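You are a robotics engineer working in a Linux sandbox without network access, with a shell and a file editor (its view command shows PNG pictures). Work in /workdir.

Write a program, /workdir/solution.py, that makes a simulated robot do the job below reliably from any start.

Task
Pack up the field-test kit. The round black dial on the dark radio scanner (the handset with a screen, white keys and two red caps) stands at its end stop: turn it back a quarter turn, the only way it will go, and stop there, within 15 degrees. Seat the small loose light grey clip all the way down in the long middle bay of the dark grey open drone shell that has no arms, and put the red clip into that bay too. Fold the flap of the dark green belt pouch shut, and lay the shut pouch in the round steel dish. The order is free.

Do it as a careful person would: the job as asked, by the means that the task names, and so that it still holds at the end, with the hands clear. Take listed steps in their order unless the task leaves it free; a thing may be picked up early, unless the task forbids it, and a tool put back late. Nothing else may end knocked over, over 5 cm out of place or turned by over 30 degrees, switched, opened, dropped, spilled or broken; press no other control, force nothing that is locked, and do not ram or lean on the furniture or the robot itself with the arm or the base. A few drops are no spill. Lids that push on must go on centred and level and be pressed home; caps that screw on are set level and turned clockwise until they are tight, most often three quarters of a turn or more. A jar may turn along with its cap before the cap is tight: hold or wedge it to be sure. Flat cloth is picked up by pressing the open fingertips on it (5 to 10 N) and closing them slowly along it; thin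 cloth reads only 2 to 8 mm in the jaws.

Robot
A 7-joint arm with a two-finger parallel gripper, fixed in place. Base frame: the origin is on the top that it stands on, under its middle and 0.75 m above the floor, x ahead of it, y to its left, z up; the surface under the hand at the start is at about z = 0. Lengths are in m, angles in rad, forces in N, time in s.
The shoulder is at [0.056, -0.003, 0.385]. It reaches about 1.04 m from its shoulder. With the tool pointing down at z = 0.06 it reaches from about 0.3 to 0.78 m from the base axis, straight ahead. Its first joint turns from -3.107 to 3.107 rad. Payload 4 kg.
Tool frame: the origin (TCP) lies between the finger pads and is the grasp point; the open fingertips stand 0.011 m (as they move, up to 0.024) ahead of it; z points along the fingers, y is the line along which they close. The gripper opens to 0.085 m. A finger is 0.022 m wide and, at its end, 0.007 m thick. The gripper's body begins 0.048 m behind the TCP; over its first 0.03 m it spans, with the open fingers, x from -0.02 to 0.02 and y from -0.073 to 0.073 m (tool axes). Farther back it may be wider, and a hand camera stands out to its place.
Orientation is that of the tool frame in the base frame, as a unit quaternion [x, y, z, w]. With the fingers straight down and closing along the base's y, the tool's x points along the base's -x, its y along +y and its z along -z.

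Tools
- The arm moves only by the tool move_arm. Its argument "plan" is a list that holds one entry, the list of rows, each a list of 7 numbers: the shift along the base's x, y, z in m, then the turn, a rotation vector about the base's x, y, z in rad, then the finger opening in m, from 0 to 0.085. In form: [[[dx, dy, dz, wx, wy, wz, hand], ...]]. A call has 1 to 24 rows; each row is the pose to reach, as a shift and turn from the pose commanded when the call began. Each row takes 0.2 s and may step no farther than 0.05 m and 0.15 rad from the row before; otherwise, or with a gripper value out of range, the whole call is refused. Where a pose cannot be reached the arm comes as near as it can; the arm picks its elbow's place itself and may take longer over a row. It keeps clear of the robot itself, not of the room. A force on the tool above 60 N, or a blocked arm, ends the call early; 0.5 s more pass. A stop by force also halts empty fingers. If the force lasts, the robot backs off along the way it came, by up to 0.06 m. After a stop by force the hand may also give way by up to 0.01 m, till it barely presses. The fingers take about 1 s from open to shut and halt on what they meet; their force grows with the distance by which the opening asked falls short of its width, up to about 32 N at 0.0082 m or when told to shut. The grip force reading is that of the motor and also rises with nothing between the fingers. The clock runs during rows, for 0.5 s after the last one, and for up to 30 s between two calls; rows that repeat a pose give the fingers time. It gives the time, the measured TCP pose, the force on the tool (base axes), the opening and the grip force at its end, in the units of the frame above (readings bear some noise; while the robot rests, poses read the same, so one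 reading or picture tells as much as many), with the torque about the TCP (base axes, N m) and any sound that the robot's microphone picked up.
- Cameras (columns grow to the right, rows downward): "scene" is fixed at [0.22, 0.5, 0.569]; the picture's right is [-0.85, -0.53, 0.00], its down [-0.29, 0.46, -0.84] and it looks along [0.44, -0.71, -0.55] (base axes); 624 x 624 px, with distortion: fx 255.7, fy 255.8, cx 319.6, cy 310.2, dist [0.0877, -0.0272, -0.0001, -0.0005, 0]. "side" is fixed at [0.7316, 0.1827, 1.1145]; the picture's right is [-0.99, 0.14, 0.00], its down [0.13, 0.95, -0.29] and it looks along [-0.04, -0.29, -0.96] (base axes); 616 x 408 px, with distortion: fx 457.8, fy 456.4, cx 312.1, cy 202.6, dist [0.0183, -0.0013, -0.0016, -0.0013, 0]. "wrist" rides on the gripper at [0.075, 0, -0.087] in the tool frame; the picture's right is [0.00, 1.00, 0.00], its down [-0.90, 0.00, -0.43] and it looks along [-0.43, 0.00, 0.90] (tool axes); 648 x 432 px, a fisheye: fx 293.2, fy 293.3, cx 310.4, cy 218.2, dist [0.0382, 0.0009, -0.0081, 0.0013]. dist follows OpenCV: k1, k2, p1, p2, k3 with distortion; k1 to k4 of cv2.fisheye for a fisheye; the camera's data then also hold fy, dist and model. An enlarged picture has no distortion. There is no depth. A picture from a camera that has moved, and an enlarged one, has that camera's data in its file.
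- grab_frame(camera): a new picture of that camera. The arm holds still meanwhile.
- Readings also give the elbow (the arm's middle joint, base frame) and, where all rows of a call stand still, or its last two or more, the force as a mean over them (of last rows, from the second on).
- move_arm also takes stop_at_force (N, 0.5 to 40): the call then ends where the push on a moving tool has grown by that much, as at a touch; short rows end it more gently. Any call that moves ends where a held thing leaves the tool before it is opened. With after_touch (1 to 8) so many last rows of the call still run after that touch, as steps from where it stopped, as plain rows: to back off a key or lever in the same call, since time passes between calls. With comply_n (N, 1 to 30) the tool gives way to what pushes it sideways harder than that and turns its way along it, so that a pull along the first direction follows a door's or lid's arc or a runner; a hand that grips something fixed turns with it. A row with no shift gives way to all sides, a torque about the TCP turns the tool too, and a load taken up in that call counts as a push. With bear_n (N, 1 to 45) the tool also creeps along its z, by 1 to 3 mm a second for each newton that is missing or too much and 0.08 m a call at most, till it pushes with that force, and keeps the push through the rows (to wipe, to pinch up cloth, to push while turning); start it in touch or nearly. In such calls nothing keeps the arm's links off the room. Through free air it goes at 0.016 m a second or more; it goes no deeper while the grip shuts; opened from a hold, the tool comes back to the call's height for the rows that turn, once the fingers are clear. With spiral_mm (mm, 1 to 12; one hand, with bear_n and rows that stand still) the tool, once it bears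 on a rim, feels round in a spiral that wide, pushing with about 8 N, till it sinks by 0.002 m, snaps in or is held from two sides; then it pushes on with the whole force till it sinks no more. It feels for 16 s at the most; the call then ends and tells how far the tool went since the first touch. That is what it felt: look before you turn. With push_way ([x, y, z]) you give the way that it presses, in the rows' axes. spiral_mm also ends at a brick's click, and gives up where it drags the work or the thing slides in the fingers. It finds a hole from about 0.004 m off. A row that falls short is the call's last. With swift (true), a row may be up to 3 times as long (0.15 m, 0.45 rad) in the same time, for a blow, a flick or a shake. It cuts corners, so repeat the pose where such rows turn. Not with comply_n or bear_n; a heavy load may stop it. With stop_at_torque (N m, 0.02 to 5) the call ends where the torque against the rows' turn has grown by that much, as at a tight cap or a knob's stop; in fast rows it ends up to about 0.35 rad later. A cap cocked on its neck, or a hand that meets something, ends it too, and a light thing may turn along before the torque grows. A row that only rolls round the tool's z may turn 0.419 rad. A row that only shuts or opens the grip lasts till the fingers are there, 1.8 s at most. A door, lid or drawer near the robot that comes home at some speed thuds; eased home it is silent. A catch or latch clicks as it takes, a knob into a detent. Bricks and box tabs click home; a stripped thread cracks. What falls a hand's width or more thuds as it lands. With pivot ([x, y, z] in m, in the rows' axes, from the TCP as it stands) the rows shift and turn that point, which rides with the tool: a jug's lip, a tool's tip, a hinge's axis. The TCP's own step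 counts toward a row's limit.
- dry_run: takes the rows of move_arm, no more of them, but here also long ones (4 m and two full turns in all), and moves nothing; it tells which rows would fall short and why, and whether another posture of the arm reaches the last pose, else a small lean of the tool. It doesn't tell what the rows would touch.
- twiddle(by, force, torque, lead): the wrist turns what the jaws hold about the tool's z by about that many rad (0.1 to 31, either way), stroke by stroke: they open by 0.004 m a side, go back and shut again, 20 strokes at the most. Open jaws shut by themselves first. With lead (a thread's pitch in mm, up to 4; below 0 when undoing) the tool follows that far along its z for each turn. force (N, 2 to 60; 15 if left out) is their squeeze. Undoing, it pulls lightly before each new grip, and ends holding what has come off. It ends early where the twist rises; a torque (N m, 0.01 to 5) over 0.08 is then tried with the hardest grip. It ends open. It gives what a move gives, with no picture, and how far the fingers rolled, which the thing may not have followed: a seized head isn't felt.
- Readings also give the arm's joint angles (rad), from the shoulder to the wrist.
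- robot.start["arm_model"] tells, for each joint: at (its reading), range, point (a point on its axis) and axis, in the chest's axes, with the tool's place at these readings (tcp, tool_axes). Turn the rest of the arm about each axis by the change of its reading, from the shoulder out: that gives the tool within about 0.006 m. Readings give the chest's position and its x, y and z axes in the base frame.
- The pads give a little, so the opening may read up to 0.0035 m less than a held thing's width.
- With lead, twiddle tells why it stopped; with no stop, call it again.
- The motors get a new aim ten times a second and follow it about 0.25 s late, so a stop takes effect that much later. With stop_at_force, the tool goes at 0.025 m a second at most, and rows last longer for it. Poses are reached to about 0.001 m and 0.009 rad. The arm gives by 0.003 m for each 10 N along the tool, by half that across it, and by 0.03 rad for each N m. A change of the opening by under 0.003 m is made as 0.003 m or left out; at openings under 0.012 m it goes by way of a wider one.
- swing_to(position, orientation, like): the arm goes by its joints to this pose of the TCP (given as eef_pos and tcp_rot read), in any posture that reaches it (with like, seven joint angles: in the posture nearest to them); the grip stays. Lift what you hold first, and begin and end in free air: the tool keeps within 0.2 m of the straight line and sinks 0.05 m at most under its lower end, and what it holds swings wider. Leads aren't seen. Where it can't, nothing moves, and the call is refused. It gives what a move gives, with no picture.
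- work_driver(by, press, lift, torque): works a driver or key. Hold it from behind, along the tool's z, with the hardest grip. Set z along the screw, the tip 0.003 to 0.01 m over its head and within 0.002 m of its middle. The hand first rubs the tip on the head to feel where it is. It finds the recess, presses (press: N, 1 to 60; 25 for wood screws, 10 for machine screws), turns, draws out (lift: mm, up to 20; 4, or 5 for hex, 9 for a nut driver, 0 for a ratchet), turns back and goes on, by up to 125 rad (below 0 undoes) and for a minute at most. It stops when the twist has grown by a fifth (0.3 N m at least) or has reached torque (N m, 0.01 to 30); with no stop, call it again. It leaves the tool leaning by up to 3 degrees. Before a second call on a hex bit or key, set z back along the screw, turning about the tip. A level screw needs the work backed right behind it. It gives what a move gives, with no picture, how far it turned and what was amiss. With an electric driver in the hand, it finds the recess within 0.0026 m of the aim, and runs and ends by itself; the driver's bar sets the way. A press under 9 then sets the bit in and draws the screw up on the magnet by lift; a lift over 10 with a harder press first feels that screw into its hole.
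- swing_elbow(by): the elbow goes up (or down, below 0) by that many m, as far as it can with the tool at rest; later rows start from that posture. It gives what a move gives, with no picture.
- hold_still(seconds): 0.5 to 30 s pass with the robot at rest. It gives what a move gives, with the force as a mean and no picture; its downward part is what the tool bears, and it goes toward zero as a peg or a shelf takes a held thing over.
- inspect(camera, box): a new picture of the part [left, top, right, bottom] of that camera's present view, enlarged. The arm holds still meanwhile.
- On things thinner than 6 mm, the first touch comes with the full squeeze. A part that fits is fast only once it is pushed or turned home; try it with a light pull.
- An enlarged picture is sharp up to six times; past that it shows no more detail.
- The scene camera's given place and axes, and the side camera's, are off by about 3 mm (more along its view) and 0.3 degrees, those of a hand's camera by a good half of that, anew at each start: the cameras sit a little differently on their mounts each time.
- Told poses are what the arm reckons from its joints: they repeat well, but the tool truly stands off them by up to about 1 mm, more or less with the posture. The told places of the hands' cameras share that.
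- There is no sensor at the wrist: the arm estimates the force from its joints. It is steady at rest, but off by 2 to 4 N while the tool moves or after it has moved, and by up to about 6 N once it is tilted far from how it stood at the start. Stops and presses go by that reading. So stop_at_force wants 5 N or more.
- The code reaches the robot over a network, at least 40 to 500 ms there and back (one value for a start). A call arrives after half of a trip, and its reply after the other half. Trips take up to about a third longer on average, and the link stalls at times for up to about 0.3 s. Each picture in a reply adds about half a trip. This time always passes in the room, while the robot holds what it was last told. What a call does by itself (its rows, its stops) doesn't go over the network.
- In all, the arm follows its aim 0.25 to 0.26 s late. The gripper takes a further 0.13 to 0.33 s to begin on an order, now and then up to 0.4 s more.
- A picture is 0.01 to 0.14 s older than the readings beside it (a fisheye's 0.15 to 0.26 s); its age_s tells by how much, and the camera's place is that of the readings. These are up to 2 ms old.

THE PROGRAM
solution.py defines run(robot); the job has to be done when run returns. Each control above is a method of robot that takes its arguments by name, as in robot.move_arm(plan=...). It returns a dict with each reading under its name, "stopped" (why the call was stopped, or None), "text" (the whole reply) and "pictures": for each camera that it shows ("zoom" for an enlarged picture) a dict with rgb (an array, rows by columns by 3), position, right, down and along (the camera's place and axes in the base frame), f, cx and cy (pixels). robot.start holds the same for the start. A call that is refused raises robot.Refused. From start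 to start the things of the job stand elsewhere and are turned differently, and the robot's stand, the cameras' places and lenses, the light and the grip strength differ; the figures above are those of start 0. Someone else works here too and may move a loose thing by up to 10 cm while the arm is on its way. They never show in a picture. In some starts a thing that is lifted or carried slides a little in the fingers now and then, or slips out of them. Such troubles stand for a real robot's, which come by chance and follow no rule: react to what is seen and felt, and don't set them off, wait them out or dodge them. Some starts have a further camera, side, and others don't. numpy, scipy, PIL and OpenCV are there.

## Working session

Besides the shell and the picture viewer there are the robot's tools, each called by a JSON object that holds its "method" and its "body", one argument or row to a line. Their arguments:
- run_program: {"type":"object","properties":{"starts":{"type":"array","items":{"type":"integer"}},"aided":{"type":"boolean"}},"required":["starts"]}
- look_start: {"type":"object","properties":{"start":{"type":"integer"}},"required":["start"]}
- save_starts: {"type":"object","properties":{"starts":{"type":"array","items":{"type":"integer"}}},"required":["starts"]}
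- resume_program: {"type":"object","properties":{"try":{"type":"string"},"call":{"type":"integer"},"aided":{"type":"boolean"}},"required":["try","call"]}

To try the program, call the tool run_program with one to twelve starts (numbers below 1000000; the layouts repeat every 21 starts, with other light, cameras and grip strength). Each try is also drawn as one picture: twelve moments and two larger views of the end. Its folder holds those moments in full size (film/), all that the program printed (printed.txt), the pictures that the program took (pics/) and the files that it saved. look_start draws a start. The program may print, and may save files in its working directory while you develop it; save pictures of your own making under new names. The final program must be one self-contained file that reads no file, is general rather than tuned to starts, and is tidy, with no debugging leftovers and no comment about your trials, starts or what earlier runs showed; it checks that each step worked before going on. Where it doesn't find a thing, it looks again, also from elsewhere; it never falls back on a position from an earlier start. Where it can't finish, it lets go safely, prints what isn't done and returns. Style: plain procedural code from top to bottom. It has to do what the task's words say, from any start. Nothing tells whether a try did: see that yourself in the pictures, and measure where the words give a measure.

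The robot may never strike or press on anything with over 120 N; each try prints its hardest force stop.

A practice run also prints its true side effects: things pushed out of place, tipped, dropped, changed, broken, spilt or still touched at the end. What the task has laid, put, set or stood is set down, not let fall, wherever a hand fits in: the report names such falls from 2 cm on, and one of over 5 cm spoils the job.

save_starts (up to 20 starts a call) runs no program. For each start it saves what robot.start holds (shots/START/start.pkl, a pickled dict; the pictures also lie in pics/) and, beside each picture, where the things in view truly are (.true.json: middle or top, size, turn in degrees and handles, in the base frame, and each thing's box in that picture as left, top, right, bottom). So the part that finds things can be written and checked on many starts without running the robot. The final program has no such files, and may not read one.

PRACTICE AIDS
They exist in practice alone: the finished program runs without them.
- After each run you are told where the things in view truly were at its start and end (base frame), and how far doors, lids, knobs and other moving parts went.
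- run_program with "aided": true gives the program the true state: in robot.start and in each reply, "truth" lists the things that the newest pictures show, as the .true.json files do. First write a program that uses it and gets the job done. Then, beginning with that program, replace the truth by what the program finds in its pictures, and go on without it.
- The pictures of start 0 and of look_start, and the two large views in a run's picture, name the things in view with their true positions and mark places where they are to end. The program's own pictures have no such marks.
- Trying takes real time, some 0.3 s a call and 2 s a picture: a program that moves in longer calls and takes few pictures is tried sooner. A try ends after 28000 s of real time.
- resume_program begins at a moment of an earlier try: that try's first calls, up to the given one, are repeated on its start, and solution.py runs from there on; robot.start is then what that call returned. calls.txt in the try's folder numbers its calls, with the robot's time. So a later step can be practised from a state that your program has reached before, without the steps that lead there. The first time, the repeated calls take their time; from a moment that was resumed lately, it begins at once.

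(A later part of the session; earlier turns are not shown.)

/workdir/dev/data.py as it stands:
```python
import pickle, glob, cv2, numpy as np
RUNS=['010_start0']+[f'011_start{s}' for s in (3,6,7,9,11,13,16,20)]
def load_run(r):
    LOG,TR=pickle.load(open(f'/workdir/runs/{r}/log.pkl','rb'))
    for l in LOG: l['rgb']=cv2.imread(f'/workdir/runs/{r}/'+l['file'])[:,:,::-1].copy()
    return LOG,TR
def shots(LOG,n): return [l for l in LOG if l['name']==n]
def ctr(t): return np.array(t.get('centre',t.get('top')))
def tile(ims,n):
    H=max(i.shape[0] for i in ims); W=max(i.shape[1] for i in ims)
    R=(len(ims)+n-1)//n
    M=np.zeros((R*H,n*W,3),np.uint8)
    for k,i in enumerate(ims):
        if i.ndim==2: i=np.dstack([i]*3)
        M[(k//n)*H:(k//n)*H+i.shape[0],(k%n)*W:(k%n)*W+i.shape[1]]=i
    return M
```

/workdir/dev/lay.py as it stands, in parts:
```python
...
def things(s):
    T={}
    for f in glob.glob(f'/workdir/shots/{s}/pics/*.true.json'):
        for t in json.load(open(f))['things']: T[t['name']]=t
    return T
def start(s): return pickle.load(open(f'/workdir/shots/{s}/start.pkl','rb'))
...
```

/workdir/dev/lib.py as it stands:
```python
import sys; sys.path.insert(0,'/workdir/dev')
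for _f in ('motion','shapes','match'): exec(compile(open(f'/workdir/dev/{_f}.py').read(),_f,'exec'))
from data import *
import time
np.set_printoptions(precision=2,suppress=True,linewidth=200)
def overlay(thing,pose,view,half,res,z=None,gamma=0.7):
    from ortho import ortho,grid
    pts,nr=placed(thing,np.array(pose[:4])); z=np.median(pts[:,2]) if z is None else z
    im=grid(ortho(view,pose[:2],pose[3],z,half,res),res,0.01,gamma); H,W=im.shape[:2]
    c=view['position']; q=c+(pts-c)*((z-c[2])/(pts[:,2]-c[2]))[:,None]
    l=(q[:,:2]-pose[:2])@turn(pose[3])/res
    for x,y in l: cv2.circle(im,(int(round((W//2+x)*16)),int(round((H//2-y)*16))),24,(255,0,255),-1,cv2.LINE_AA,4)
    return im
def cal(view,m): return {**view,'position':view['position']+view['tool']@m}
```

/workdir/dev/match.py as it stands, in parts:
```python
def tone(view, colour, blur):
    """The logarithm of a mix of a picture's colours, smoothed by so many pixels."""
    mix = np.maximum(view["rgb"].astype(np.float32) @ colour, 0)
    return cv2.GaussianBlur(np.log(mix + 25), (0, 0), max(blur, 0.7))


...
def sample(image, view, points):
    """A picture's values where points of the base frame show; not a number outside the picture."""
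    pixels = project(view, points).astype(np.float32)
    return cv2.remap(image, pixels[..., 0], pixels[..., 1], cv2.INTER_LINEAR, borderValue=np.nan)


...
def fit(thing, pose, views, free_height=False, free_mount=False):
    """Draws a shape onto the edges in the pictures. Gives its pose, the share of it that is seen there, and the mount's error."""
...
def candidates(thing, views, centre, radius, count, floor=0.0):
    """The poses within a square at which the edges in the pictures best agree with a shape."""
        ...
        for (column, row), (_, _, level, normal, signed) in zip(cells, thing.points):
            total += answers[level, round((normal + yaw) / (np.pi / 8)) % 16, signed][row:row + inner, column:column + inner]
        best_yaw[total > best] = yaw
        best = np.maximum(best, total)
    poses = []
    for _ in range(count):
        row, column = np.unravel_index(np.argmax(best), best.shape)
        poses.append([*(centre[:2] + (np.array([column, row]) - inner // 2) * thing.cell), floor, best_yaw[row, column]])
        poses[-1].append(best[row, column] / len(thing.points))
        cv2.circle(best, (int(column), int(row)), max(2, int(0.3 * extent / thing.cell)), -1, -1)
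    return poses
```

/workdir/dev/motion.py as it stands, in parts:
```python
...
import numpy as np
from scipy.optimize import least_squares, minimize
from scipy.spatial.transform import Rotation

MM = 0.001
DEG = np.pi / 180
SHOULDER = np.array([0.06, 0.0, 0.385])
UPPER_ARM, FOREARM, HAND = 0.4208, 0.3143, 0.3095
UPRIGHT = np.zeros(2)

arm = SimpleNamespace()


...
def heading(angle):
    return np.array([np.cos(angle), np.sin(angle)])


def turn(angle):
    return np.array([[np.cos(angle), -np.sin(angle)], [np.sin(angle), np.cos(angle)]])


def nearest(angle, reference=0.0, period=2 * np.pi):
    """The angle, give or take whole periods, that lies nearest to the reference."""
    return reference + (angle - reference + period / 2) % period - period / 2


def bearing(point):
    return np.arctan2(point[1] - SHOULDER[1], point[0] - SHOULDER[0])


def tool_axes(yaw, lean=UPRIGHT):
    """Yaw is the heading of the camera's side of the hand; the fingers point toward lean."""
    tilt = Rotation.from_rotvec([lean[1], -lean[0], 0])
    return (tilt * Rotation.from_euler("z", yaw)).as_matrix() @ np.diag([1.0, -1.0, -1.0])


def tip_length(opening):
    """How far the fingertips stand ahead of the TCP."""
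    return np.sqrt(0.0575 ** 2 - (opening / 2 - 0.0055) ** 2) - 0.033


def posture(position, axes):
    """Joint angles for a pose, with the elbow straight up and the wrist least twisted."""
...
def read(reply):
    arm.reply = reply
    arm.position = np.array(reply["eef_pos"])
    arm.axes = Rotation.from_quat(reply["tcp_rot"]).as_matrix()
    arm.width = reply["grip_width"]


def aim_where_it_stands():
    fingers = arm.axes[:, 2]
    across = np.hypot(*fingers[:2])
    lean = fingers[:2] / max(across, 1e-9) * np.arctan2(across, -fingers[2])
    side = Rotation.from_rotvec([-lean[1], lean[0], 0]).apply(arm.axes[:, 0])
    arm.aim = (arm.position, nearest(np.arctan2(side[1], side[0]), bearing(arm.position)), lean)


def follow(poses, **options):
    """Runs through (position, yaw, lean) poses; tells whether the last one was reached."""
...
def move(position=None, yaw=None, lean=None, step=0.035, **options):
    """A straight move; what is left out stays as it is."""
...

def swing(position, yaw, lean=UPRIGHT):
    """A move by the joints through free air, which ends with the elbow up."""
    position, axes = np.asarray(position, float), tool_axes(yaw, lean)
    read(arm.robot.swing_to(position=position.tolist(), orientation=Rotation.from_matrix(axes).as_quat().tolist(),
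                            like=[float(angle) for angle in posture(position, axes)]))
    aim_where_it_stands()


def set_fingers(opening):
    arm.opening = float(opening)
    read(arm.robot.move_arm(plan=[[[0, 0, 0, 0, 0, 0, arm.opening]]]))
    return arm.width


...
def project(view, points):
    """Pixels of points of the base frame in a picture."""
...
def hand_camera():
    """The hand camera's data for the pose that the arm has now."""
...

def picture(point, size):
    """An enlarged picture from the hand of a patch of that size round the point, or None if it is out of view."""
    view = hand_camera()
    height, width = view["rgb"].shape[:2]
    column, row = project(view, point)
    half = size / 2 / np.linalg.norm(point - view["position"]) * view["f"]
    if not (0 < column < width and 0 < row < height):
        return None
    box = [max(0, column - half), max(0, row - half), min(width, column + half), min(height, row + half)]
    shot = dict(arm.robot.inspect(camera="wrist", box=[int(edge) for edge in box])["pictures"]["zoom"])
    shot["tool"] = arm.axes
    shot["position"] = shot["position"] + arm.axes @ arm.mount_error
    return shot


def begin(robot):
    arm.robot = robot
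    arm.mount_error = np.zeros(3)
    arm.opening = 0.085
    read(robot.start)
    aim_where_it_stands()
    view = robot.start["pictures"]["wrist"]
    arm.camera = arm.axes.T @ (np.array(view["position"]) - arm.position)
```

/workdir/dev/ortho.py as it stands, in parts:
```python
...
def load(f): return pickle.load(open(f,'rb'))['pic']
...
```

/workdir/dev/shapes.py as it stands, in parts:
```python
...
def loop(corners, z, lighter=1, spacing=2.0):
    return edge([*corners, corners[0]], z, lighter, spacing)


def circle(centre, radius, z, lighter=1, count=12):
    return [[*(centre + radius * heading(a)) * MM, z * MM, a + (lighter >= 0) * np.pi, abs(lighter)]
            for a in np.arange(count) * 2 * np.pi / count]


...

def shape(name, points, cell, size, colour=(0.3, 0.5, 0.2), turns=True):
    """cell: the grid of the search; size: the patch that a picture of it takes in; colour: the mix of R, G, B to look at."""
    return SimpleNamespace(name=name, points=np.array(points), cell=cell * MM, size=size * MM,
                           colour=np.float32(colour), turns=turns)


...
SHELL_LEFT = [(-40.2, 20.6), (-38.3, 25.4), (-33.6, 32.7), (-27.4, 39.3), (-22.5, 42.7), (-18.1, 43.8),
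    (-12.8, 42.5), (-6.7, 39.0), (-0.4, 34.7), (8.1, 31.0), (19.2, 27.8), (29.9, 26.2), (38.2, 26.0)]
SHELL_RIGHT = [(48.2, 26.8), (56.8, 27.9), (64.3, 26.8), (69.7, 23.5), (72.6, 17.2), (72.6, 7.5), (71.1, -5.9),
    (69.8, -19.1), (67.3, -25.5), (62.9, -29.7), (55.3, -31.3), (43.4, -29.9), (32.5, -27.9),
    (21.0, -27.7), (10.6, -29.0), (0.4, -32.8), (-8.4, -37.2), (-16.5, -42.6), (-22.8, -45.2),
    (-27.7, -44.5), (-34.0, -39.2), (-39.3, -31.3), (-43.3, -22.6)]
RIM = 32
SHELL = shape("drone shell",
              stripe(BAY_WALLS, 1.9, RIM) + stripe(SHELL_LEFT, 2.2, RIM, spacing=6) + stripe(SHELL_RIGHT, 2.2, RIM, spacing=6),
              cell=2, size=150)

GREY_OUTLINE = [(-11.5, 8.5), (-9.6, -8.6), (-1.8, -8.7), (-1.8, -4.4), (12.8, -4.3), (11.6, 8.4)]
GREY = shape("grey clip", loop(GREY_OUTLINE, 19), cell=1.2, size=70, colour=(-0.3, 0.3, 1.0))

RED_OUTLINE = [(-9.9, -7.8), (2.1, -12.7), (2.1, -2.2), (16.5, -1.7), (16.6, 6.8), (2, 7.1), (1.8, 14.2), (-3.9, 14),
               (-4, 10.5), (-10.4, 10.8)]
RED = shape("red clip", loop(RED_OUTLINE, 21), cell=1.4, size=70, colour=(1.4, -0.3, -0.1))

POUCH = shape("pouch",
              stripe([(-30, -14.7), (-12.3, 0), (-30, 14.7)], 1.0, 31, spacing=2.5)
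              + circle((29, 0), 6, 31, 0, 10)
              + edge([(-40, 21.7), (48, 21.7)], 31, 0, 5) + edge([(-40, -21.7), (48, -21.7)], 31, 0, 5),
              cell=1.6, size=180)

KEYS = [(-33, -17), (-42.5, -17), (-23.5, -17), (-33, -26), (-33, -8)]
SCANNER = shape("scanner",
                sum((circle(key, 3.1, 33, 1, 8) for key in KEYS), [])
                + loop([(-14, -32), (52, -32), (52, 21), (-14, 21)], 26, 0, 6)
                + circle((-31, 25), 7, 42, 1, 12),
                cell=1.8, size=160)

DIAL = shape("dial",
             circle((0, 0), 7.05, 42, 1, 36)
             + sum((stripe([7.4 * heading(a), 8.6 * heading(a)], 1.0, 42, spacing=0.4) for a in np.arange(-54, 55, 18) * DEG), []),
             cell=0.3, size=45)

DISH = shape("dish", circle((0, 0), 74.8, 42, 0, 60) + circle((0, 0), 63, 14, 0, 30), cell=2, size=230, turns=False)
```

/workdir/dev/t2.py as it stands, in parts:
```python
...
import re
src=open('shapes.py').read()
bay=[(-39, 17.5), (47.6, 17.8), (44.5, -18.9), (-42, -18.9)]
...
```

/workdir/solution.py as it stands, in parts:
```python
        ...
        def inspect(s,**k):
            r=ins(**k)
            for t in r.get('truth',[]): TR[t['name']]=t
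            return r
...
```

```bash
cd /workdir/dev && python3 - <<'E'
s=open('shapes.py').read()
s=s.replace("KEYS = [(-33, -17), (-42.5, -17), (-23.5, -17), (-33, -26), (-33, -8)]","KEYS = [(-33, -17), (-42.3, -17), (-23.7, -17), (-33, -25.2), (-33, -8.8)]\nDIAL_AXIS = (-30.3, 24.6)")
s=s.replace("loop([(-14, -32), (52, -32), (52, 21), (-14, 21)], 26, 0, 6)","loop([(-15.2, -32), (52, -32), (52, 21.2), (-15.2, 21.2)], 26, 0, 6)")
s=s.replace("circle((-31, 25), 7, 42, 1, 12)","circle(DIAL_AXIS, 7, 42, 1, 12)").replace("colour=(1.4, -0.3, -0.1)","colour=(0.8, 0.2, 0)")
open('shapes.py','w').write(s)
E
cat > t5.py <<'E'
from lib import *
M=pickle.load(open('mounts.pkl','rb'))
for r in RUNS:
    LOG,TR=load_run(r); V=shots(LOG,'survey1') or shots(LOG,'survey0')
    b=bearing(V[0]['position']); centre=SHOULDER[:2]+0.72*heading(b); out=[r[4:]]
    for thing,tn in ((SHELL,'spare shell bay'),(GREY,'grey printed clip'),(RED,'red printed clip'),(POUCH,'nylon belt pouch'),(SCANNER,'radio scanner'),(DISH,'steel parts dish')):
        t0=time.time(); C=np.array(candidates(thing,V,centre,0.42,8)); t=TR[tn]
        ok=np.linalg.norm(C[:,:2]-ctr(t)[:2],axis=1)<0.01
        k=np.argmax(ok) if ok.any() else -1
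        out.append(f"{thing.name[:5]} #{k} {C[k,4]:.2f}/{C[~ok,4].max():.2f} {time.time()-t0:.0f}s|")
    print(*out,flush=True)
E
python3 t5.py
```

```text
start0 drone #0 0.88/0.53 7s| grey  #0 0.91/0.67 5s| red c #0 0.96/0.61 4s| pouch #0 0.81/0.56 5s| scann #0 0.85/0.56 10s| dish #0 0.82/0.56 4s|
start3 drone #0 0.90/0.56 7s| grey  #0 0.86/0.67 5s| red c #0 0.92/0.60 4s| pouch #0 0.90/0.58 5s| scann #0 0.89/0.54 10s| dish #0 0.79/0.55 4s|
start6 drone #0 0.94/0.54 6s| grey  #0 0.87/0.67 5s| red c #0 0.92/0.56 4s| pouch #0 0.85/0.57 5s| scann #0 0.85/0.63 10s| dish #0 0.84/0.57 4s|
start7 drone #0 0.89/0.56 6s| grey  #0 0.92/0.69 5s| red c #0 0.82/0.59 4s| pouch #0 0.87/0.55 5s| scann #0 0.84/0.60 10s| dish #0 0.87/0.55 4s|
start9 drone #0 0.90/0.56 6s| grey  #0 0.93/0.68 5s| red c #0 0.89/0.57 4s| pouch #0 0.88/0.57 5s| scann #0 0.85/0.57 9s| dish #0 0.84/0.58 4s|
start11 drone #0 0.87/0.56 6s| grey  #0 0.91/0.67 5s| red c #0 0.89/0.58 4s| pouch #0 0.82/0.54 5s| scann #0 0.83/0.56 9s| dish #0 0.83/0.58 4s|
start13 drone #0 0.94/0.56 6s| grey  #0 0.95/0.66 5s| red c #0 0.94/0.59 4s| pouch #0 0.87/0.57 5s| scann #0 0.88/0.54 9s| dish #0 0.85/0.56 4s|
start16 drone #0 0.88/0.58 6s| grey  #0 0.94/0.69 5s| red c #0 0.96/0.61 4s| pouch #0 0.90/0.56 5s| scann #0 0.86/0.56 9s| dish #0 0.83/0.56 4s|
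start20 drone #0 0.87/0.54 6s| grey  #0 0.89/0.66 5s| red c #0 0.96/0.59 4s| pouch #0 0.82/0.55 5s| scann #0 0.87/0.54 9s| dish #0 0.81/0.53 4s|
```

```bash
cd /workdir/dev && python3 - <<'E'
s=open('motion.py').read()
s=s.replace("from scipy.optimize import least_squares, minimize\n","")
i=s.index("def swing("); j=s.index("def set_fingers")
s=s[:i]+'''def rise(height=TRAVEL):
    if arm.aim[0][2] < height - MM:
        move([*arm.aim[0][:2], height], step=0.025)


def travel(position, yaw, lean=UPRIGHT):
    """Takes the empty hand up, over and down to a pose, with the elbow high."""
    rise()
    above = np.array([*position[:2], max(position[2], TRAVEL)])
    yaw, axes = nearest(yaw, bearing(above)), tool_axes(yaw, lean)
    try:
        read(arm.robot.swing_to(position=above.tolist(), orientation=Rotation.from_matrix(axes).as_quat().tolist(),
                                like=[float(angle) for angle in posture(above, axes)]))
    except arm.robot.Refused:
        move(above, yaw, lean)
    if np.linalg.norm(arm.position - above) > 6 * MM:
        aim_where_it_stands()
        return False
    arm.aim = (above, yaw, np.asarray(lean, float))
    return position[2] >= TRAVEL or move(position)


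'''+s[j:]
s=s.replace("UPRIGHT = np.zeros(2)\n","UPRIGHT = np.zeros(2)\nTRAVEL = 0.15\n")
s=s.replace('''    view = robot.start["pictures"]["wrist"]
    arm.camera = arm.axes.T @ (np.array(view["position"]) - arm.position)
''','')
i=s.index("def begin(")
s=s[:i].rstrip()+"\n"
open('motion.py','w').write(s)
s=open('match.py').read()
s=s.replace("        poses[-1].append(best[row, column] / len(thing.points))\n","")
open('match.py','w').write(s)
E
cat > task.py <<'E'


# ---------------------------------------------------------------- finding the things

def spot(thing, place, radius, least=None):
    """Looks from where the hand is for a thing within a radius of a place. Notes its pose and gives it, or None."""
    view = picture(np.add(place[:3], [0, 0, thing.points[:, 2].mean()]), thing.size + 2 * max(0, radius - 0.015))
    if view is None:
        return None
    fits = [fit(thing, pose, [view]) for pose in candidates(thing, [view], place, radius, 3, place[2])]
    pose, share, _ = max(fits, key=lambda result: result[1])
    if share < (least or thing.least):
        return None
    places[thing.name], arm.view = pose, view
    return pose


def survey(things):
    """Searches the desk from high up, turning to new parts of it until all these things are found."""
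    first = bearing(places[SHELL.name]) if SHELL.name in places else -10 * DEG
    missing = list(things)
    for direction in (first, -55 * DEG, -30 * DEG, 15 * DEG):
        outward = heading(direction)
        travel([*(SHOULDER[:2] + 0.40 * outward), 0.48], direction, 33 * DEG * outward)
        tiles = [enlarge([left, top, left + 160, top + 160]) for top in (0, 140) for left in (90, 235, 380)]
        for thing in list(missing):
            guesses = candidates(thing, tiles, SHOULDER[:2] + 0.72 * outward, 0.42, 3)
            if any(spot(thing, guess, 0.008) is not None for guess in guesses):
                missing.remove(thing)
        if not missing:
            break
    return not missing


def look_over(place, aside=0.0):
    """Brings the camera over a place; far out, the hand leans to get there."""
    direction = bearing(place)
    distance = min(np.linalg.norm(place[:2] - SHOULDER[:2]) - 0.03, 0.84)
    position = SHOULDER[:2] + turn(direction) @ [distance, aside]
    travel([*position, TRAVEL], direction, np.clip((distance - 0.58) / 0.26, 0, 1) * 35 * DEG * heading(direction))


def find(thing):
    """Looks for a thing where it was last seen, then round about and from other sides, then all over the desk."""
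    for searched in (False, True):
        if thing.name in places:
            place = places[thing.name]
            for aside in (0.0, 0.05, -0.05):
                look_over(place, aside)
                if spot(thing, place, 0.015) is not None:
                    return places[thing.name]
                if spot(thing, [*place[:2], 0], 0.12) is not None:
                    look_over(places[thing.name])
                    spot(thing, places[thing.name], 0.015)
                    return places[thing.name]
        if searched or not survey([thing]):
            return None


def measure_camera_mount():
    """Seen from three sides the shell has to stand at one place: that tells how far the camera is off."""
    for _ in range(3):
        shell = find(SHELL)
        if shell is None:
            return
        views = []
        for side in (0, -100 * DEG, 100 * DEG):
            travel([*shell[:2], TRAVEL], bearing(shell) + side)
            views.append(picture(shell[:3] + [0, 0, RIM * MM], SHELL.size))
        pose, share, error = fit(SHELL, shell, views, free_mount=True)
        if share > 0.7:
            places[SHELL.name], arm.mount_error = pose, arm.mount_error + error
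            return


def point_on(pose, x, y, z=0.0):
    """A point given in mm in the frame of a thing."""
    return np.array([*(pose[:2] + turn(pose[3]) @ [x * MM, y * MM]), pose[2] + z * MM])


def seen_from(pose, point):
    """Where a point lies in the frame of a thing, in mm."""
    return (point[:2] - pose[:2]) @ turn(pose[3]) / MM


def room_for(points, others):
    """How near (m) any of these points of the desk comes to the other things."""
    hulls = [cv2.convexHull(np.float32([point_on(places[other.name], *corner)[:2] for corner in other.outline]))
             for other in others if other.name in places]
    return min([-cv2.pointPolygonTest(hull, (point[0], point[1]), True) for hull in hulls for point in points], default=1.0)


def feel_down(position, force=6, step=0.004):
    """Goes gently to a position and stops at a touch. Gives how far short of it the hand ended."""
    move(position, step=step, stop_at_force=force)
    return np.linalg.norm(arm.position - position)


# ---------------------------------------------------------------- the pouch

def flap_is_shut(pouch):
    """In the newest picture: the shut flap hides the end of the lettering and leaves its beginning."""
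    image = tone(arm.view, POUCH.colour, 0.7)
    contrast = [np.nanstd(sample(image, arm.view, np.array([[point_on(pouch, x, y, 31) for x in np.linspace(left, left + 8, 30)]
                                                            for y in np.linspace(-13.5, -9, 12)])))
                for left in (-19, 0)]
    return contrast[1] < 0.4 * contrast[0]


def fold_flap(pouch):
    """Pushes the flap round its hinge with the shut fingers, and presses it home."""
    def pusher(angle, clearance=0.0):
        x, z = turn(angle) @ [36 + clearance, 42.5] + HINGE
        return point_on(pouch, x + PAD_WIDTH / 2, 0, z + tip_length(0) / MM)

    yaw = nearest(pouch[3] + np.pi, bearing(pouch))
    if abs(yaw - bearing(pouch)) > 135 * DEG:
        yaw = nearest(pouch[3], bearing(pouch))
    rise()
    set_fingers(0)
    travel(pusher(0, 9) + [0, 0, 0.04], yaw)
    pouch = spot(POUCH, pouch, 0.015, least=0.4)
    if pouch is not None:
        move(pusher(0, 9) + [0, 0, 0.03], nearest(pouch[3], arm.aim[1], np.pi))
        if feel_down(pusher(0, 9), force=8) < 3 * MM:
            follow([(pusher(angle), arm.aim[1], UPRIGHT) for angle in np.arange(0, 91, 5) * DEG])
            feel_down(arm.aim[0] - [0, 0, 0.008], step=0.002)
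    rise()
    set_fingers(WIDE)


def shut_pouch():
    for _ in range(4):
        pouch = find(POUCH)
        if pouch is None:
            return False
        if flap_is_shut(pouch):
            return True
        fold_flap(pouch)
    return False


def pouch_grip(pouch, direction, along):
    """The hand's pose for a grip on the pouch's sides, leaning along it, with the fingertips so far (mm) past its middle."""
    lean = POUCH_LEAN * heading(direction)
    tips = point_on(pouch, POUCH_MIDDLE, 0, 23) + [*(along * MM * heading(direction)), 0]
    return tips - tool_axes(direction, lean)[:, 2] * tip_length(POUCH_WIDTH), direction, lean


def room_at_pouch(pouch, direction, along):
    frame = np.array([*point_on(pouch, POUCH_MIDDLE, 0), direction])
    fingers = [point_on(frame, along + x, y) for x in range(-35, 10, 5) for y in (-42, -29, 29, 42)]
    return room_for(fingers, (SHELL, GREY, RED))


def carry_pouch(pouch, direction, along):
    """Picks the pouch up and lays it in the dish."""
    position, direction, lean = pouch_grip(pouch, direction, along)
    rise()
    set_fingers(0.058)
    travel(position + [0, 0, 0.065], direction, lean)
    pouch = spot(POUCH, pouch, 0.015, least=0.4)
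    if pouch is None:
        return
    position, direction, lean = pouch_grip(pouch, nearest(pouch[3], arm.aim[1], np.pi), along)
    move(position + [0, 0, 0.03], direction, lean)
    if feel_down(position, force=8) > 4 * MM or abs(set_fingers(0) - POUCH_WIDTH) > 6 * MM:
        set_fingers(0.058)
        return
    lift = np.array([0, 0, 0.055])
    held = move(position + lift, step=0.01)
    for _ in range(3):
        dish = places[DISH.name]
        direction = bearing(dish)
        goal = np.array([*(dish[:2] - POUCH_MIDDLE * MM * heading(direction + pouch[3] - arm.aim[1])), 0, direction + pouch[3] - arm.aim[1]])
        position, direction, lean = pouch_grip(goal, direction, along)
        held = held and move(position + lift, direction, lean, step=0.02)
        pouch = goal
        if not held or spot(DISH, dish, 0.12, least=0.3) is None or np.linalg.norm(places[DISH.name] - dish) < 2 * MM:
            break
    if held:
        move(position + [0, 0, DISH_FLOOR * MM + 0.012], step=0.01, stop_at_force=6)
        feel_down(position + [0, 0, DISH_FLOOR * MM - 0.004], force=5, step=0.002)
        places[POUCH.name] = goal + [0, 0, DISH_FLOOR * MM, 0]
    else:
        places[POUCH.name] = np.array([*arm.position[:2], 0, 0])
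    set_fingers(0.056)
    move(arm.aim[0] + [*(-0.02 * heading(arm.aim[1])), 0.06], step=0.015)


def stow_pouch(insist):
    for _ in range(4):
        if not shut_pouch():
            return False
        pouch = places[POUCH.name]
        if DISH.name in places and np.linalg.norm(pouch[:2] - places[DISH.name][:2]) < 0.025:
            return True
        if find(DISH) is None:
            return False
        direction = nearest(pouch[3], bearing(pouch), np.pi)
        along = max((-15, -20, -10, -25, -5), key=lambda a: min(room_at_pouch(pouch, direction, a), 5 * MM))
        if room_at_pouch(pouch, direction, along) < 3 * MM and not insist:
            return False
        carry_pouch(pouch, direction, along)
        rise()
        set_fingers(WIDE)
    return False


# ---------------------------------------------------------------- the clips

def pick_clip(clip, grip, opening, width, goal_yaw):
    """Takes a clip at a point of it (mm), closing along its y, with the hand turned so that it can bring the clip
    to that yaw in the bay. Gives the hand's yaw for that, or None if the grip failed."""
    pose, shell = places[clip.name], places[SHELL.name]
    flip = min((0, np.pi), key=lambda f: max(abs(nearest(pose[3] + f - bearing(pose))), abs(nearest(goal_yaw + f - bearing(shell)))))
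    ahead = np.array([0, 0, tip_length(width)])
    travel(point_on(pose, *grip) + ahead + [0, 0, 0.05], pose[3] + flip)
    pose = spot(clip, pose, 0.015)
    if pose is None:
        return None
    position = point_on(pose, *grip) + ahead
    set_fingers(opening)
    move(position + [0, 0, 0.028], nearest(pose[3] + flip, arm.aim[1]))
    if feel_down(position, force=8) > 3 * MM or abs(set_fingers(0) - width) > 2.5 * MM:
        set_fingers(opening)
        return None
    if not move(position + [0, 0, CLIP_LIFT], step=0.01):
        return None
    return flip


def hover_over_bay(grasp_at):
    """Carries the held clip over its place in the bay, and makes sure that the shell is still there."""
    for _ in range(4):
        shell = places[SHELL.name]
        position, yaw, lean = grasp_at(shell)
        if not move(position + [0, 0, CLIP_LIFT - BAY_FLOOR * MM], nearest(yaw, bearing(shell)), lean, step=0.015):
            return False
        if spot(SHELL, shell, 0.015, least=0.3) is None and spot(SHELL, shell, 0.12, least=0.3) is None:
            return False
        if np.linalg.norm(places[SHELL.name][:2] - shell[:2]) < 4 * MM:
            position, yaw, lean = grasp_at(places[SHELL.name])
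            return move(position + [0, 0, CLIP_LIFT - BAY_FLOOR * MM - 0.005], nearest(yaw, arm.aim[1]), lean)
    return False


def in_bay(pose):
    x, y = seen_from(places[SHELL.name], pose)
    return -40 < x < 45 and abs(y) < 13


def seat_grey():
    """The clip is set down tipped away from the bay's end wall: so the fingers fit in and room is left for the red one."""
    def grasp_at(shell):
        up = np.array([-np.sin(GREY_LEAN), np.cos(GREY_LEAN)])
        x, z = turn(GREY_LEAN) @ [8.6, 10] + up * tip_length(GREY_WIDTH) / MM + [GREY_PLACE, BAY_FLOOR]
        return point_on(shell, x, -0.5, z), shell[3] + np.pi / 2 + flip, GREY_LEAN * heading(shell[3])

    for _ in range(4):
        grey = find(GREY)
        if grey is None:
            return False
        if in_bay(grey):
            return True
        flip = pick_clip(GREY, (0, 0, 10), 0.026, GREY_WIDTH, places[SHELL.name][3] + np.pi / 2)
        if flip is not None and hover_over_bay(grasp_at):
            shell = places[SHELL.name]
            feel_down(grasp_at(shell)[0] - [0, 0, 0.003], force=5, step=0.003)
            set_fingers(0.0205)
            move(arm.aim[0] - 0.04 * tool_axes(*arm.aim[1:])[:, 2], step=0.005)
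            places[GREY.name] = np.array([*point_on(shell, GREY_PLACE + 8.6, -0.5, BAY_FLOOR), shell[3] + np.pi / 2])
        rise()
        set_fingers(WIDE)
    return False


def put_red():
    def grasp_at(shell):
        x = (BLOCK_FACE + GREY_PLACE) / 2 - 3.1 + 14.5
        return point_on(shell, x, 1.5, RIM - 2.5 + tip_length(RED_WIDTH) / MM - 12.8), shell[3] + flip, UPRIGHT

    for _ in range(4):
        red = find(RED)
        if red is None:
            return False
        if in_bay(red):
            return True
        flip = pick_clip(RED, (14.5, 2.5, 14), 0.02, RED_WIDTH, places[SHELL.name][3])
        if flip is not None and hover_over_bay(grasp_at):
            shell = places[SHELL.name]
            feel_down(grasp_at(shell)[0] + [0, 0, 0.0128], force=5, step=0.003)
            set_fingers(0.013)
            move(arm.aim[0] + [0, 0, 0.03], step=0.008)
            places[RED.name] = np.array([*point_on(shell, 0, 0, BAY_FLOOR), shell[3]])
        rise()
        set_fingers(WIDE)
    return False


# ---------------------------------------------------------------- the dial

def dial_grip(dial, direction, tilt):
    """The hand's pose with the pads on the dial's sides, their lowest corner just over the scanner's top."""
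    lean = tilt * heading(direction)
    axes = tool_axes(direction, lean)
    crossing = np.array([*dial[:2], (29.5 + 5 * np.sin(tilt)) * MM])
    return crossing + axes[:, 0] * (PAD_WIDTH / 2 - 5) * MM - axes[:, 2] * tip_length(DIAL_WIDTH), direction, lean


def least_tilt(dial):
    """The least lean of the hand with which the arm reaches the dial all through a stroke."""
    for tilt in np.arange(10, 61, 2) * DEG:
        position, direction, lean = dial_grip(dial, bearing(dial) + STROKE / 2, tilt)
        if np.linalg.norm(position - tool_axes(direction, lean)[:, 2] * HAND - SHOULDER) < 0.70:
            break
    return tilt


def stroke_dial(dial, angle):
    """Turns the dial anticlockwise by an angle, swinging the hand round the dial's axis."""
    tilt, first = least_tilt(dial), bearing(dial) - angle / 2
    position, direction, lean = dial_grip(dial, first, tilt)
    set_fingers(0.032)
    travel(position + [0, 0, 0.035], direction, lean)
    dial = spot(DIAL, dial, 0.006)
    if dial is not None:
        position = dial_grip(dial, first, tilt)[0]
        move(position + [0, 0, 0.02])
        if feel_down(position, force=8) < 3 * MM and abs(set_fingers(0.016) - DIAL_WIDTH) < 3 * MM:
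            follow([dial_grip(dial, first + angle * k / 16, tilt) for k in [*range(1, 17), 16]])
        set_fingers(0.032)
    move(arm.aim[0] + [0, 0, 0.03], step=0.01)
    rise()
    set_fingers(WIDE)


def turn_dial():
    for _ in range(7):
        scanner = find(SCANNER)
        if scanner is None:
            return False
        dial = spot(DIAL, point_on(scanner, *DIAL_AXIS), 0.006)
        if dial is None:
            continue
        if arm.dial_goal is None:
            arm.dial_goal = dial[3] - scanner[3] + np.pi / 2
        left = nearest(arm.dial_goal - (dial[3] - scanner[3]))
        if abs(left) < 7 * DEG:
            return True
        stroke_dial(dial, np.clip(left, -STROKE, STROKE))
    return False


# ---------------------------------------------------------------- the job

def run(robot):
    arm.robot, arm.opening, arm.mount_error, arm.dial_goal = robot, WIDE, np.zeros(3), None
    places.clear()
    read(robot.start)
    aim_where_it_stands()
    survey([SHELL, POUCH, GREY, RED, SCANNER, DISH])
    measure_camera_mount()
    for insist in (False, True):
        done = {"the shut pouch in the dish": stow_pouch(insist), "the grey clip in the bay": seat_grey(),
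                "the red clip in the bay": put_red(), "the dial": turn_dial()}
    rise(0.2)
    print("Not done: " + ", ".join(step for step in done if not done[step]) if not all(done.values()) else "All done.")
E
python3 - <<'E'
s=open('/workdir/dev/motion.py').read()
i=s.index("def picture(")
s=s[:i]+'''def enlarge(box):
    view = dict(arm.robot.inspect(camera="wrist", box=[int(side) for side in box])["pictures"]["zoom"])
    view["tool"] = arm.axes
    view["position"] = view["position"] + arm.axes @ arm.mount_error
    return view


def picture(point, size):
    """An enlarged picture from the hand of a patch of that size round a point, or None if the point is out of view."""
    view = hand_camera()
    height, width = view["rgb"].shape[:2]
    column, row = project(view, point)
    half = size / 2 / np.linalg.norm(point - view["position"]) * view["f"]
    if not (0 < column < width and 0 < row < height):
        return None
    half = min(half, 0.8 * view["f"])
    return enlarge([max(0, column - half), max(0, row - half), min(width, column + half), min(height, row + half)])
'''
s=s.replace("arm = SimpleNamespace()\n","WIDE = 0.085\nPAD_WIDTH = 22\n\narm = SimpleNamespace()\nplaces = {}\n")
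open('/workdir/dev/motion.py','w').write(s)
s=open('/workdir/dev/shapes.py').read()
s=s.replace("def shape(name, points, cell, size, colour=(0.3, 0.5, 0.2), turns=True):","def shape(name, points, cell, size, least, outline=(), colour=(0.3, 0.5, 0.2), turns=True):")
s=s.replace("colour=np.float32(colour), turns=turns)","least=least, outline=outline, colour=np.float32(colour), turns=turns)")
s=s.replace("cell=2, size=150)","cell=2, size=150, least=0.45, outline=SHELL_LEFT + SHELL_RIGHT)")
s=s.replace("cell=1.2, size=70,","cell=1.2, size=70, least=0.62, outline=GREY_OUTLINE,").replace("cell=1.4, size=70,","cell=1.4, size=70, least=0.55, outline=RED_OUTLINE,")
s=s.replace("cell=1.6, size=180)","cell=1.6, size=150, least=0.5, outline=[(-50, -24), (53, -24), (53, 24), (-50, 24)])")
s=s.replace("cell=1.8, size=160)","cell=1.8, size=150, least=0.5)").replace("cell=0.3, size=45)","cell=0.3, size=45, least=0.7)").replace("cell=2, size=230,","cell=2, size=210, least=0.45,")
s+='''
BAY_FLOOR, BLOCK_FACE, DISH_FLOOR = 2.7, -14.3, 14
HINGE, POUCH_MIDDLE = (51.5, 2), 2.5
GREY_WIDTH, RED_WIDTH, POUCH_WIDTH, DIAL_WIDTH = 17.3 * MM, 8.7 * MM, 44 * MM, 22 * MM
POUCH_LEAN, GREY_LEAN, GREY_PLACE = 52 * DEG, 22 * DEG, 20
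CLIP_LIFT = 0.045
STROKE = 46 * DEG
'''
open('/workdir/dev/shapes.py','w').write(s)
E
cat > debug.py <<'E'


import time as _t
_log=open('log.txt','w'); _T={}; _n=[0]
def _p(*a): print(f"[{_n[0]} {arm.reply['clock']:.0f}]",*a,file=_log,flush=True)
def _r(a,k=1): return np.round(np.array(a,float)*k,1).tolist()
_names={'drone shell':'spare shell bay','grey clip':'grey printed clip','red clip':'red printed clip','pouch':'nylon belt pouch','scanner':'radio scanner','dial':'scanner tuning dial','dish':'steel parts dish'}
def _wrap(name,after):
    f=globals()[name]
    def g(*a,**k):
        r=f(*a,**k); after(r,*a,**k); return r
    globals()[name]=g
_shares=[]
_wrap('fit',lambda r,*a,**k:(_shares.append(round(r[1],2)), k and _p('fit',k,round(r[1],2),_r(r[0][:3],1e3),_r(r[2],1e3))))
def _spot(r,thing,place,radius,*a,**k):
    t=_T.get(_names.get(thing.name)); s=''
    if t: s=f"truth {_r(t.get('centre',t.get('top')),1e3)} y{t.get('yaw','')} t{t.get('tilt','')} {t.get('now','')}"
    _p('spot',thing.name,radius,_shares[-6:],None if r is None else (_r(r[:3],1e3),round(np.degrees(nearest(r[3])),1)),s); _shares.clear()
_wrap('spot',_spot)
def _st(): return f"p{_r(arm.position,1e3)} J{np.round(arm.reply['joint angles'],1).tolist()} elb{np.round(arm.reply['elbow'],2).tolist()} w{arm.width*1e3:.1f}"
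_wrap('follow',lambda r,poses,**k:_p(' follow',r,_st(),'err',_r(arm.position-poses[-1][0],1e3),'F',arm.reply['contact_force'],(arm.reply['stopped'] or '')[:90],arm.reply.get('sound','')))
_wrap('set_fingers',lambda r,w:_p(' fingers',w,round(r*1e3,1),arm.reply['gripper_force'],arm.reply['contact_force']))
_wrap('flap_is_shut',lambda r,*a:_p('flap shut',r,_T.get('pouch flap',{}).get('now')))
_run=run
def run(robot):
    class W:
        Refused=robot.Refused; start=robot.start
        def __getattr__(s,n):
            def f(**k):
                try: r=getattr(robot,n)(**k)
                except robot.Refused as e: _p('REFUSED',n,e); raise
                _n[0]+=1
                for t in r.get('truth',[]): _T[t['name']]=t
                if n=='swing_to': _p(' swing',_r(r['eef_pos'],1e3),np.round(r['joint angles'],1).tolist(),r['stopped'] or '')
                if 'sound' in r.get('text','') or 'heard' in r.get('text',''): _p('TEXT',[l for l in r['text'].split('\n') if 'sound' in l or 'heard' in l])
                return r
            return f
    _run(W())
E
cat > ../build.sh <<'E'
#!/bin/sh
cd /workdir/dev
cat head.py motion.py shapes.py match.py task.py > ../solution.py
[ "$1" = d ] && cat debug.py >> ../solution.py
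python3 -m pyflakes ../solution.py 2>/dev/null; python3 -c "compile(open('../solution.py').read(),'s','exec')"
E
echo '"""Packs up the field-test kit: pouch shut and in the dish, both clips in the bay, dial a quarter turn back."""' > head.py
chmod +x ../build.sh; ../build.sh d; wc -l ../solution.py
```

```text
773 ../solution.py
```

{"method": "run_program", "body": {
  "starts": [0],
  "aided": true
}}

```text
start 0: the program ran to its end; ended at 290 s after 139 calls; force stops 0; side effects: none; picture: runs/012_start0/film.png
truly, at the start (base frame, m): scanner tuning dial middle [0.847, -0.235, 0.034], turned to 180.0 degrees (shut 0.0, open 180.0); grey printed clip middle [0.499, -0.023, 0.01], turned -84.0 degrees; spare shell bay top [0.647, -0.063, 0.002], turned -131.0 degrees; red printed clip middle [0.526, -0.094, 0.011], turned 156.0 degrees; pouch flap middle [0.522, -0.218, 0.019], turned to -0.0 degrees (shut 93.0, open 0.0); nylon belt pouch middle [0.585, -0.176, 0.016], turned -146.0 degrees; steel parts dish middle [1.037, 0.067, 0.021], turned 139.0 degrees; desktop computer middle [0.237, -0.473, 0.341], turned -178.0 degrees; computer power button middle [0.171, -0.435, 0.147], slid to -0.0 (shut 0.0, open 0.002); monitor riser middle [0.237, -0.453, 0.069], turned -178.0 degrees; earbud case lid middle [0.21, -0.405, 0.066], turned to -0.0 degrees (shut 0.0, open 110.0); earbud case middle [0.188, -0.406, 0.066], turned -178.0 degrees; lid middle [0.493, -0.379, 0.099], turned 155.0 degrees; pocket notebook middle [0.459, -0.399, 0.072], turned -178.0 degrees; f eight key middle [0.278, -0.31, 0.01], slid to -0.0 (shut 0.0, open 0.001); f seven key middle [0.296, -0.309, 0.01], slid to -0.0 (shut 0.0, open 0.001)
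truly, at the end (base frame, m): scanner tuning dial middle [0.847, -0.232, 0.034], turned to 91.9 degrees (shut 0.0, open 180.0); grey printed clip middle [0.628, -0.087, 0.012], turned 16.0 degrees; spare shell bay top [0.647, -0.063, 0.002], turned -131.0 degrees; red printed clip middle [0.644, -0.067, 0.013], turned -173.0 degrees; pouch flap middle [1.007, 0.064, 0.041], turned to 93.0 degrees (shut 93.0, open 0.0); nylon belt pouch middle [1.039, 0.067, 0.03], turned -175.0 degrees; steel parts dish middle [1.037, 0.067, 0.021], turned 139.0 degrees; scanner sweep button middle [0.825, -0.207, 0.029], slid to -0.0 (shut 0.0, open 0.001); radio scanner middle [0.808, -0.238, 0.013], turned -133.0 degrees; felt marker middle [0.763, -0.197, 0.006], turned -63.0 degrees; dust cap middle [0.842, -0.184, 0.017], turned -133.0 degrees; dust cap middle [0.855, -0.197, 0.017], turned -133.0 degrees; aerial plug middle [0.77, -0.308, 0.01], turned -133.0 degrees; washer bag middle [0.73, -0.279, 0.001], turned 180.0 degrees; handwritten note middle [0.698, -0.217, 0.001], its own corners [[0.794, -0.155, 0.001], [0.697, -0.103, 0.0], [0.602, -0.278, 0.002], [0.699, -0.331, 0.002]], 100% lying open; printer spares bag middle [0.769, -0.101, 0.012], turned -64.0 degrees
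truly, parts that move: scanner tuning dial turns from 0 (shut) to 180 (open) degrees: 180 at the start, 91.9 to 180 on the way, 91.9 at the end; pouch flap turns from 93 (shut) to 0 (open) degrees: -0 at the start, -0 to 93 on the way, 93 at the end; computer power button slides from 0 (shut) to 2 (open) mm: -0 at the start, -0 to -0 on the way, -0 at the end; earbud case lid turns from 0 (shut) to 110 (open) degrees: -0 at the start, -0 to -0 on the way, -0 at the end; f eight key slides from 0 (shut) to 1 (open) mm: -0 at the start, -0 to -0 on the way, -0 at the end; f seven key slides from 0 (shut) to 1 (open) mm: -0 at the start, -0 to -0 on the way, -0 at the end; left control key slides from 0 (shut) to 1 (open) mm: -0 at the start, -0 to -0 on the way, -0 at the end; left shift key slides from 0 (shut) to 1 (open) mm: -0 at the start, -0 to -0 on the way, -0 at the end
All done.
```

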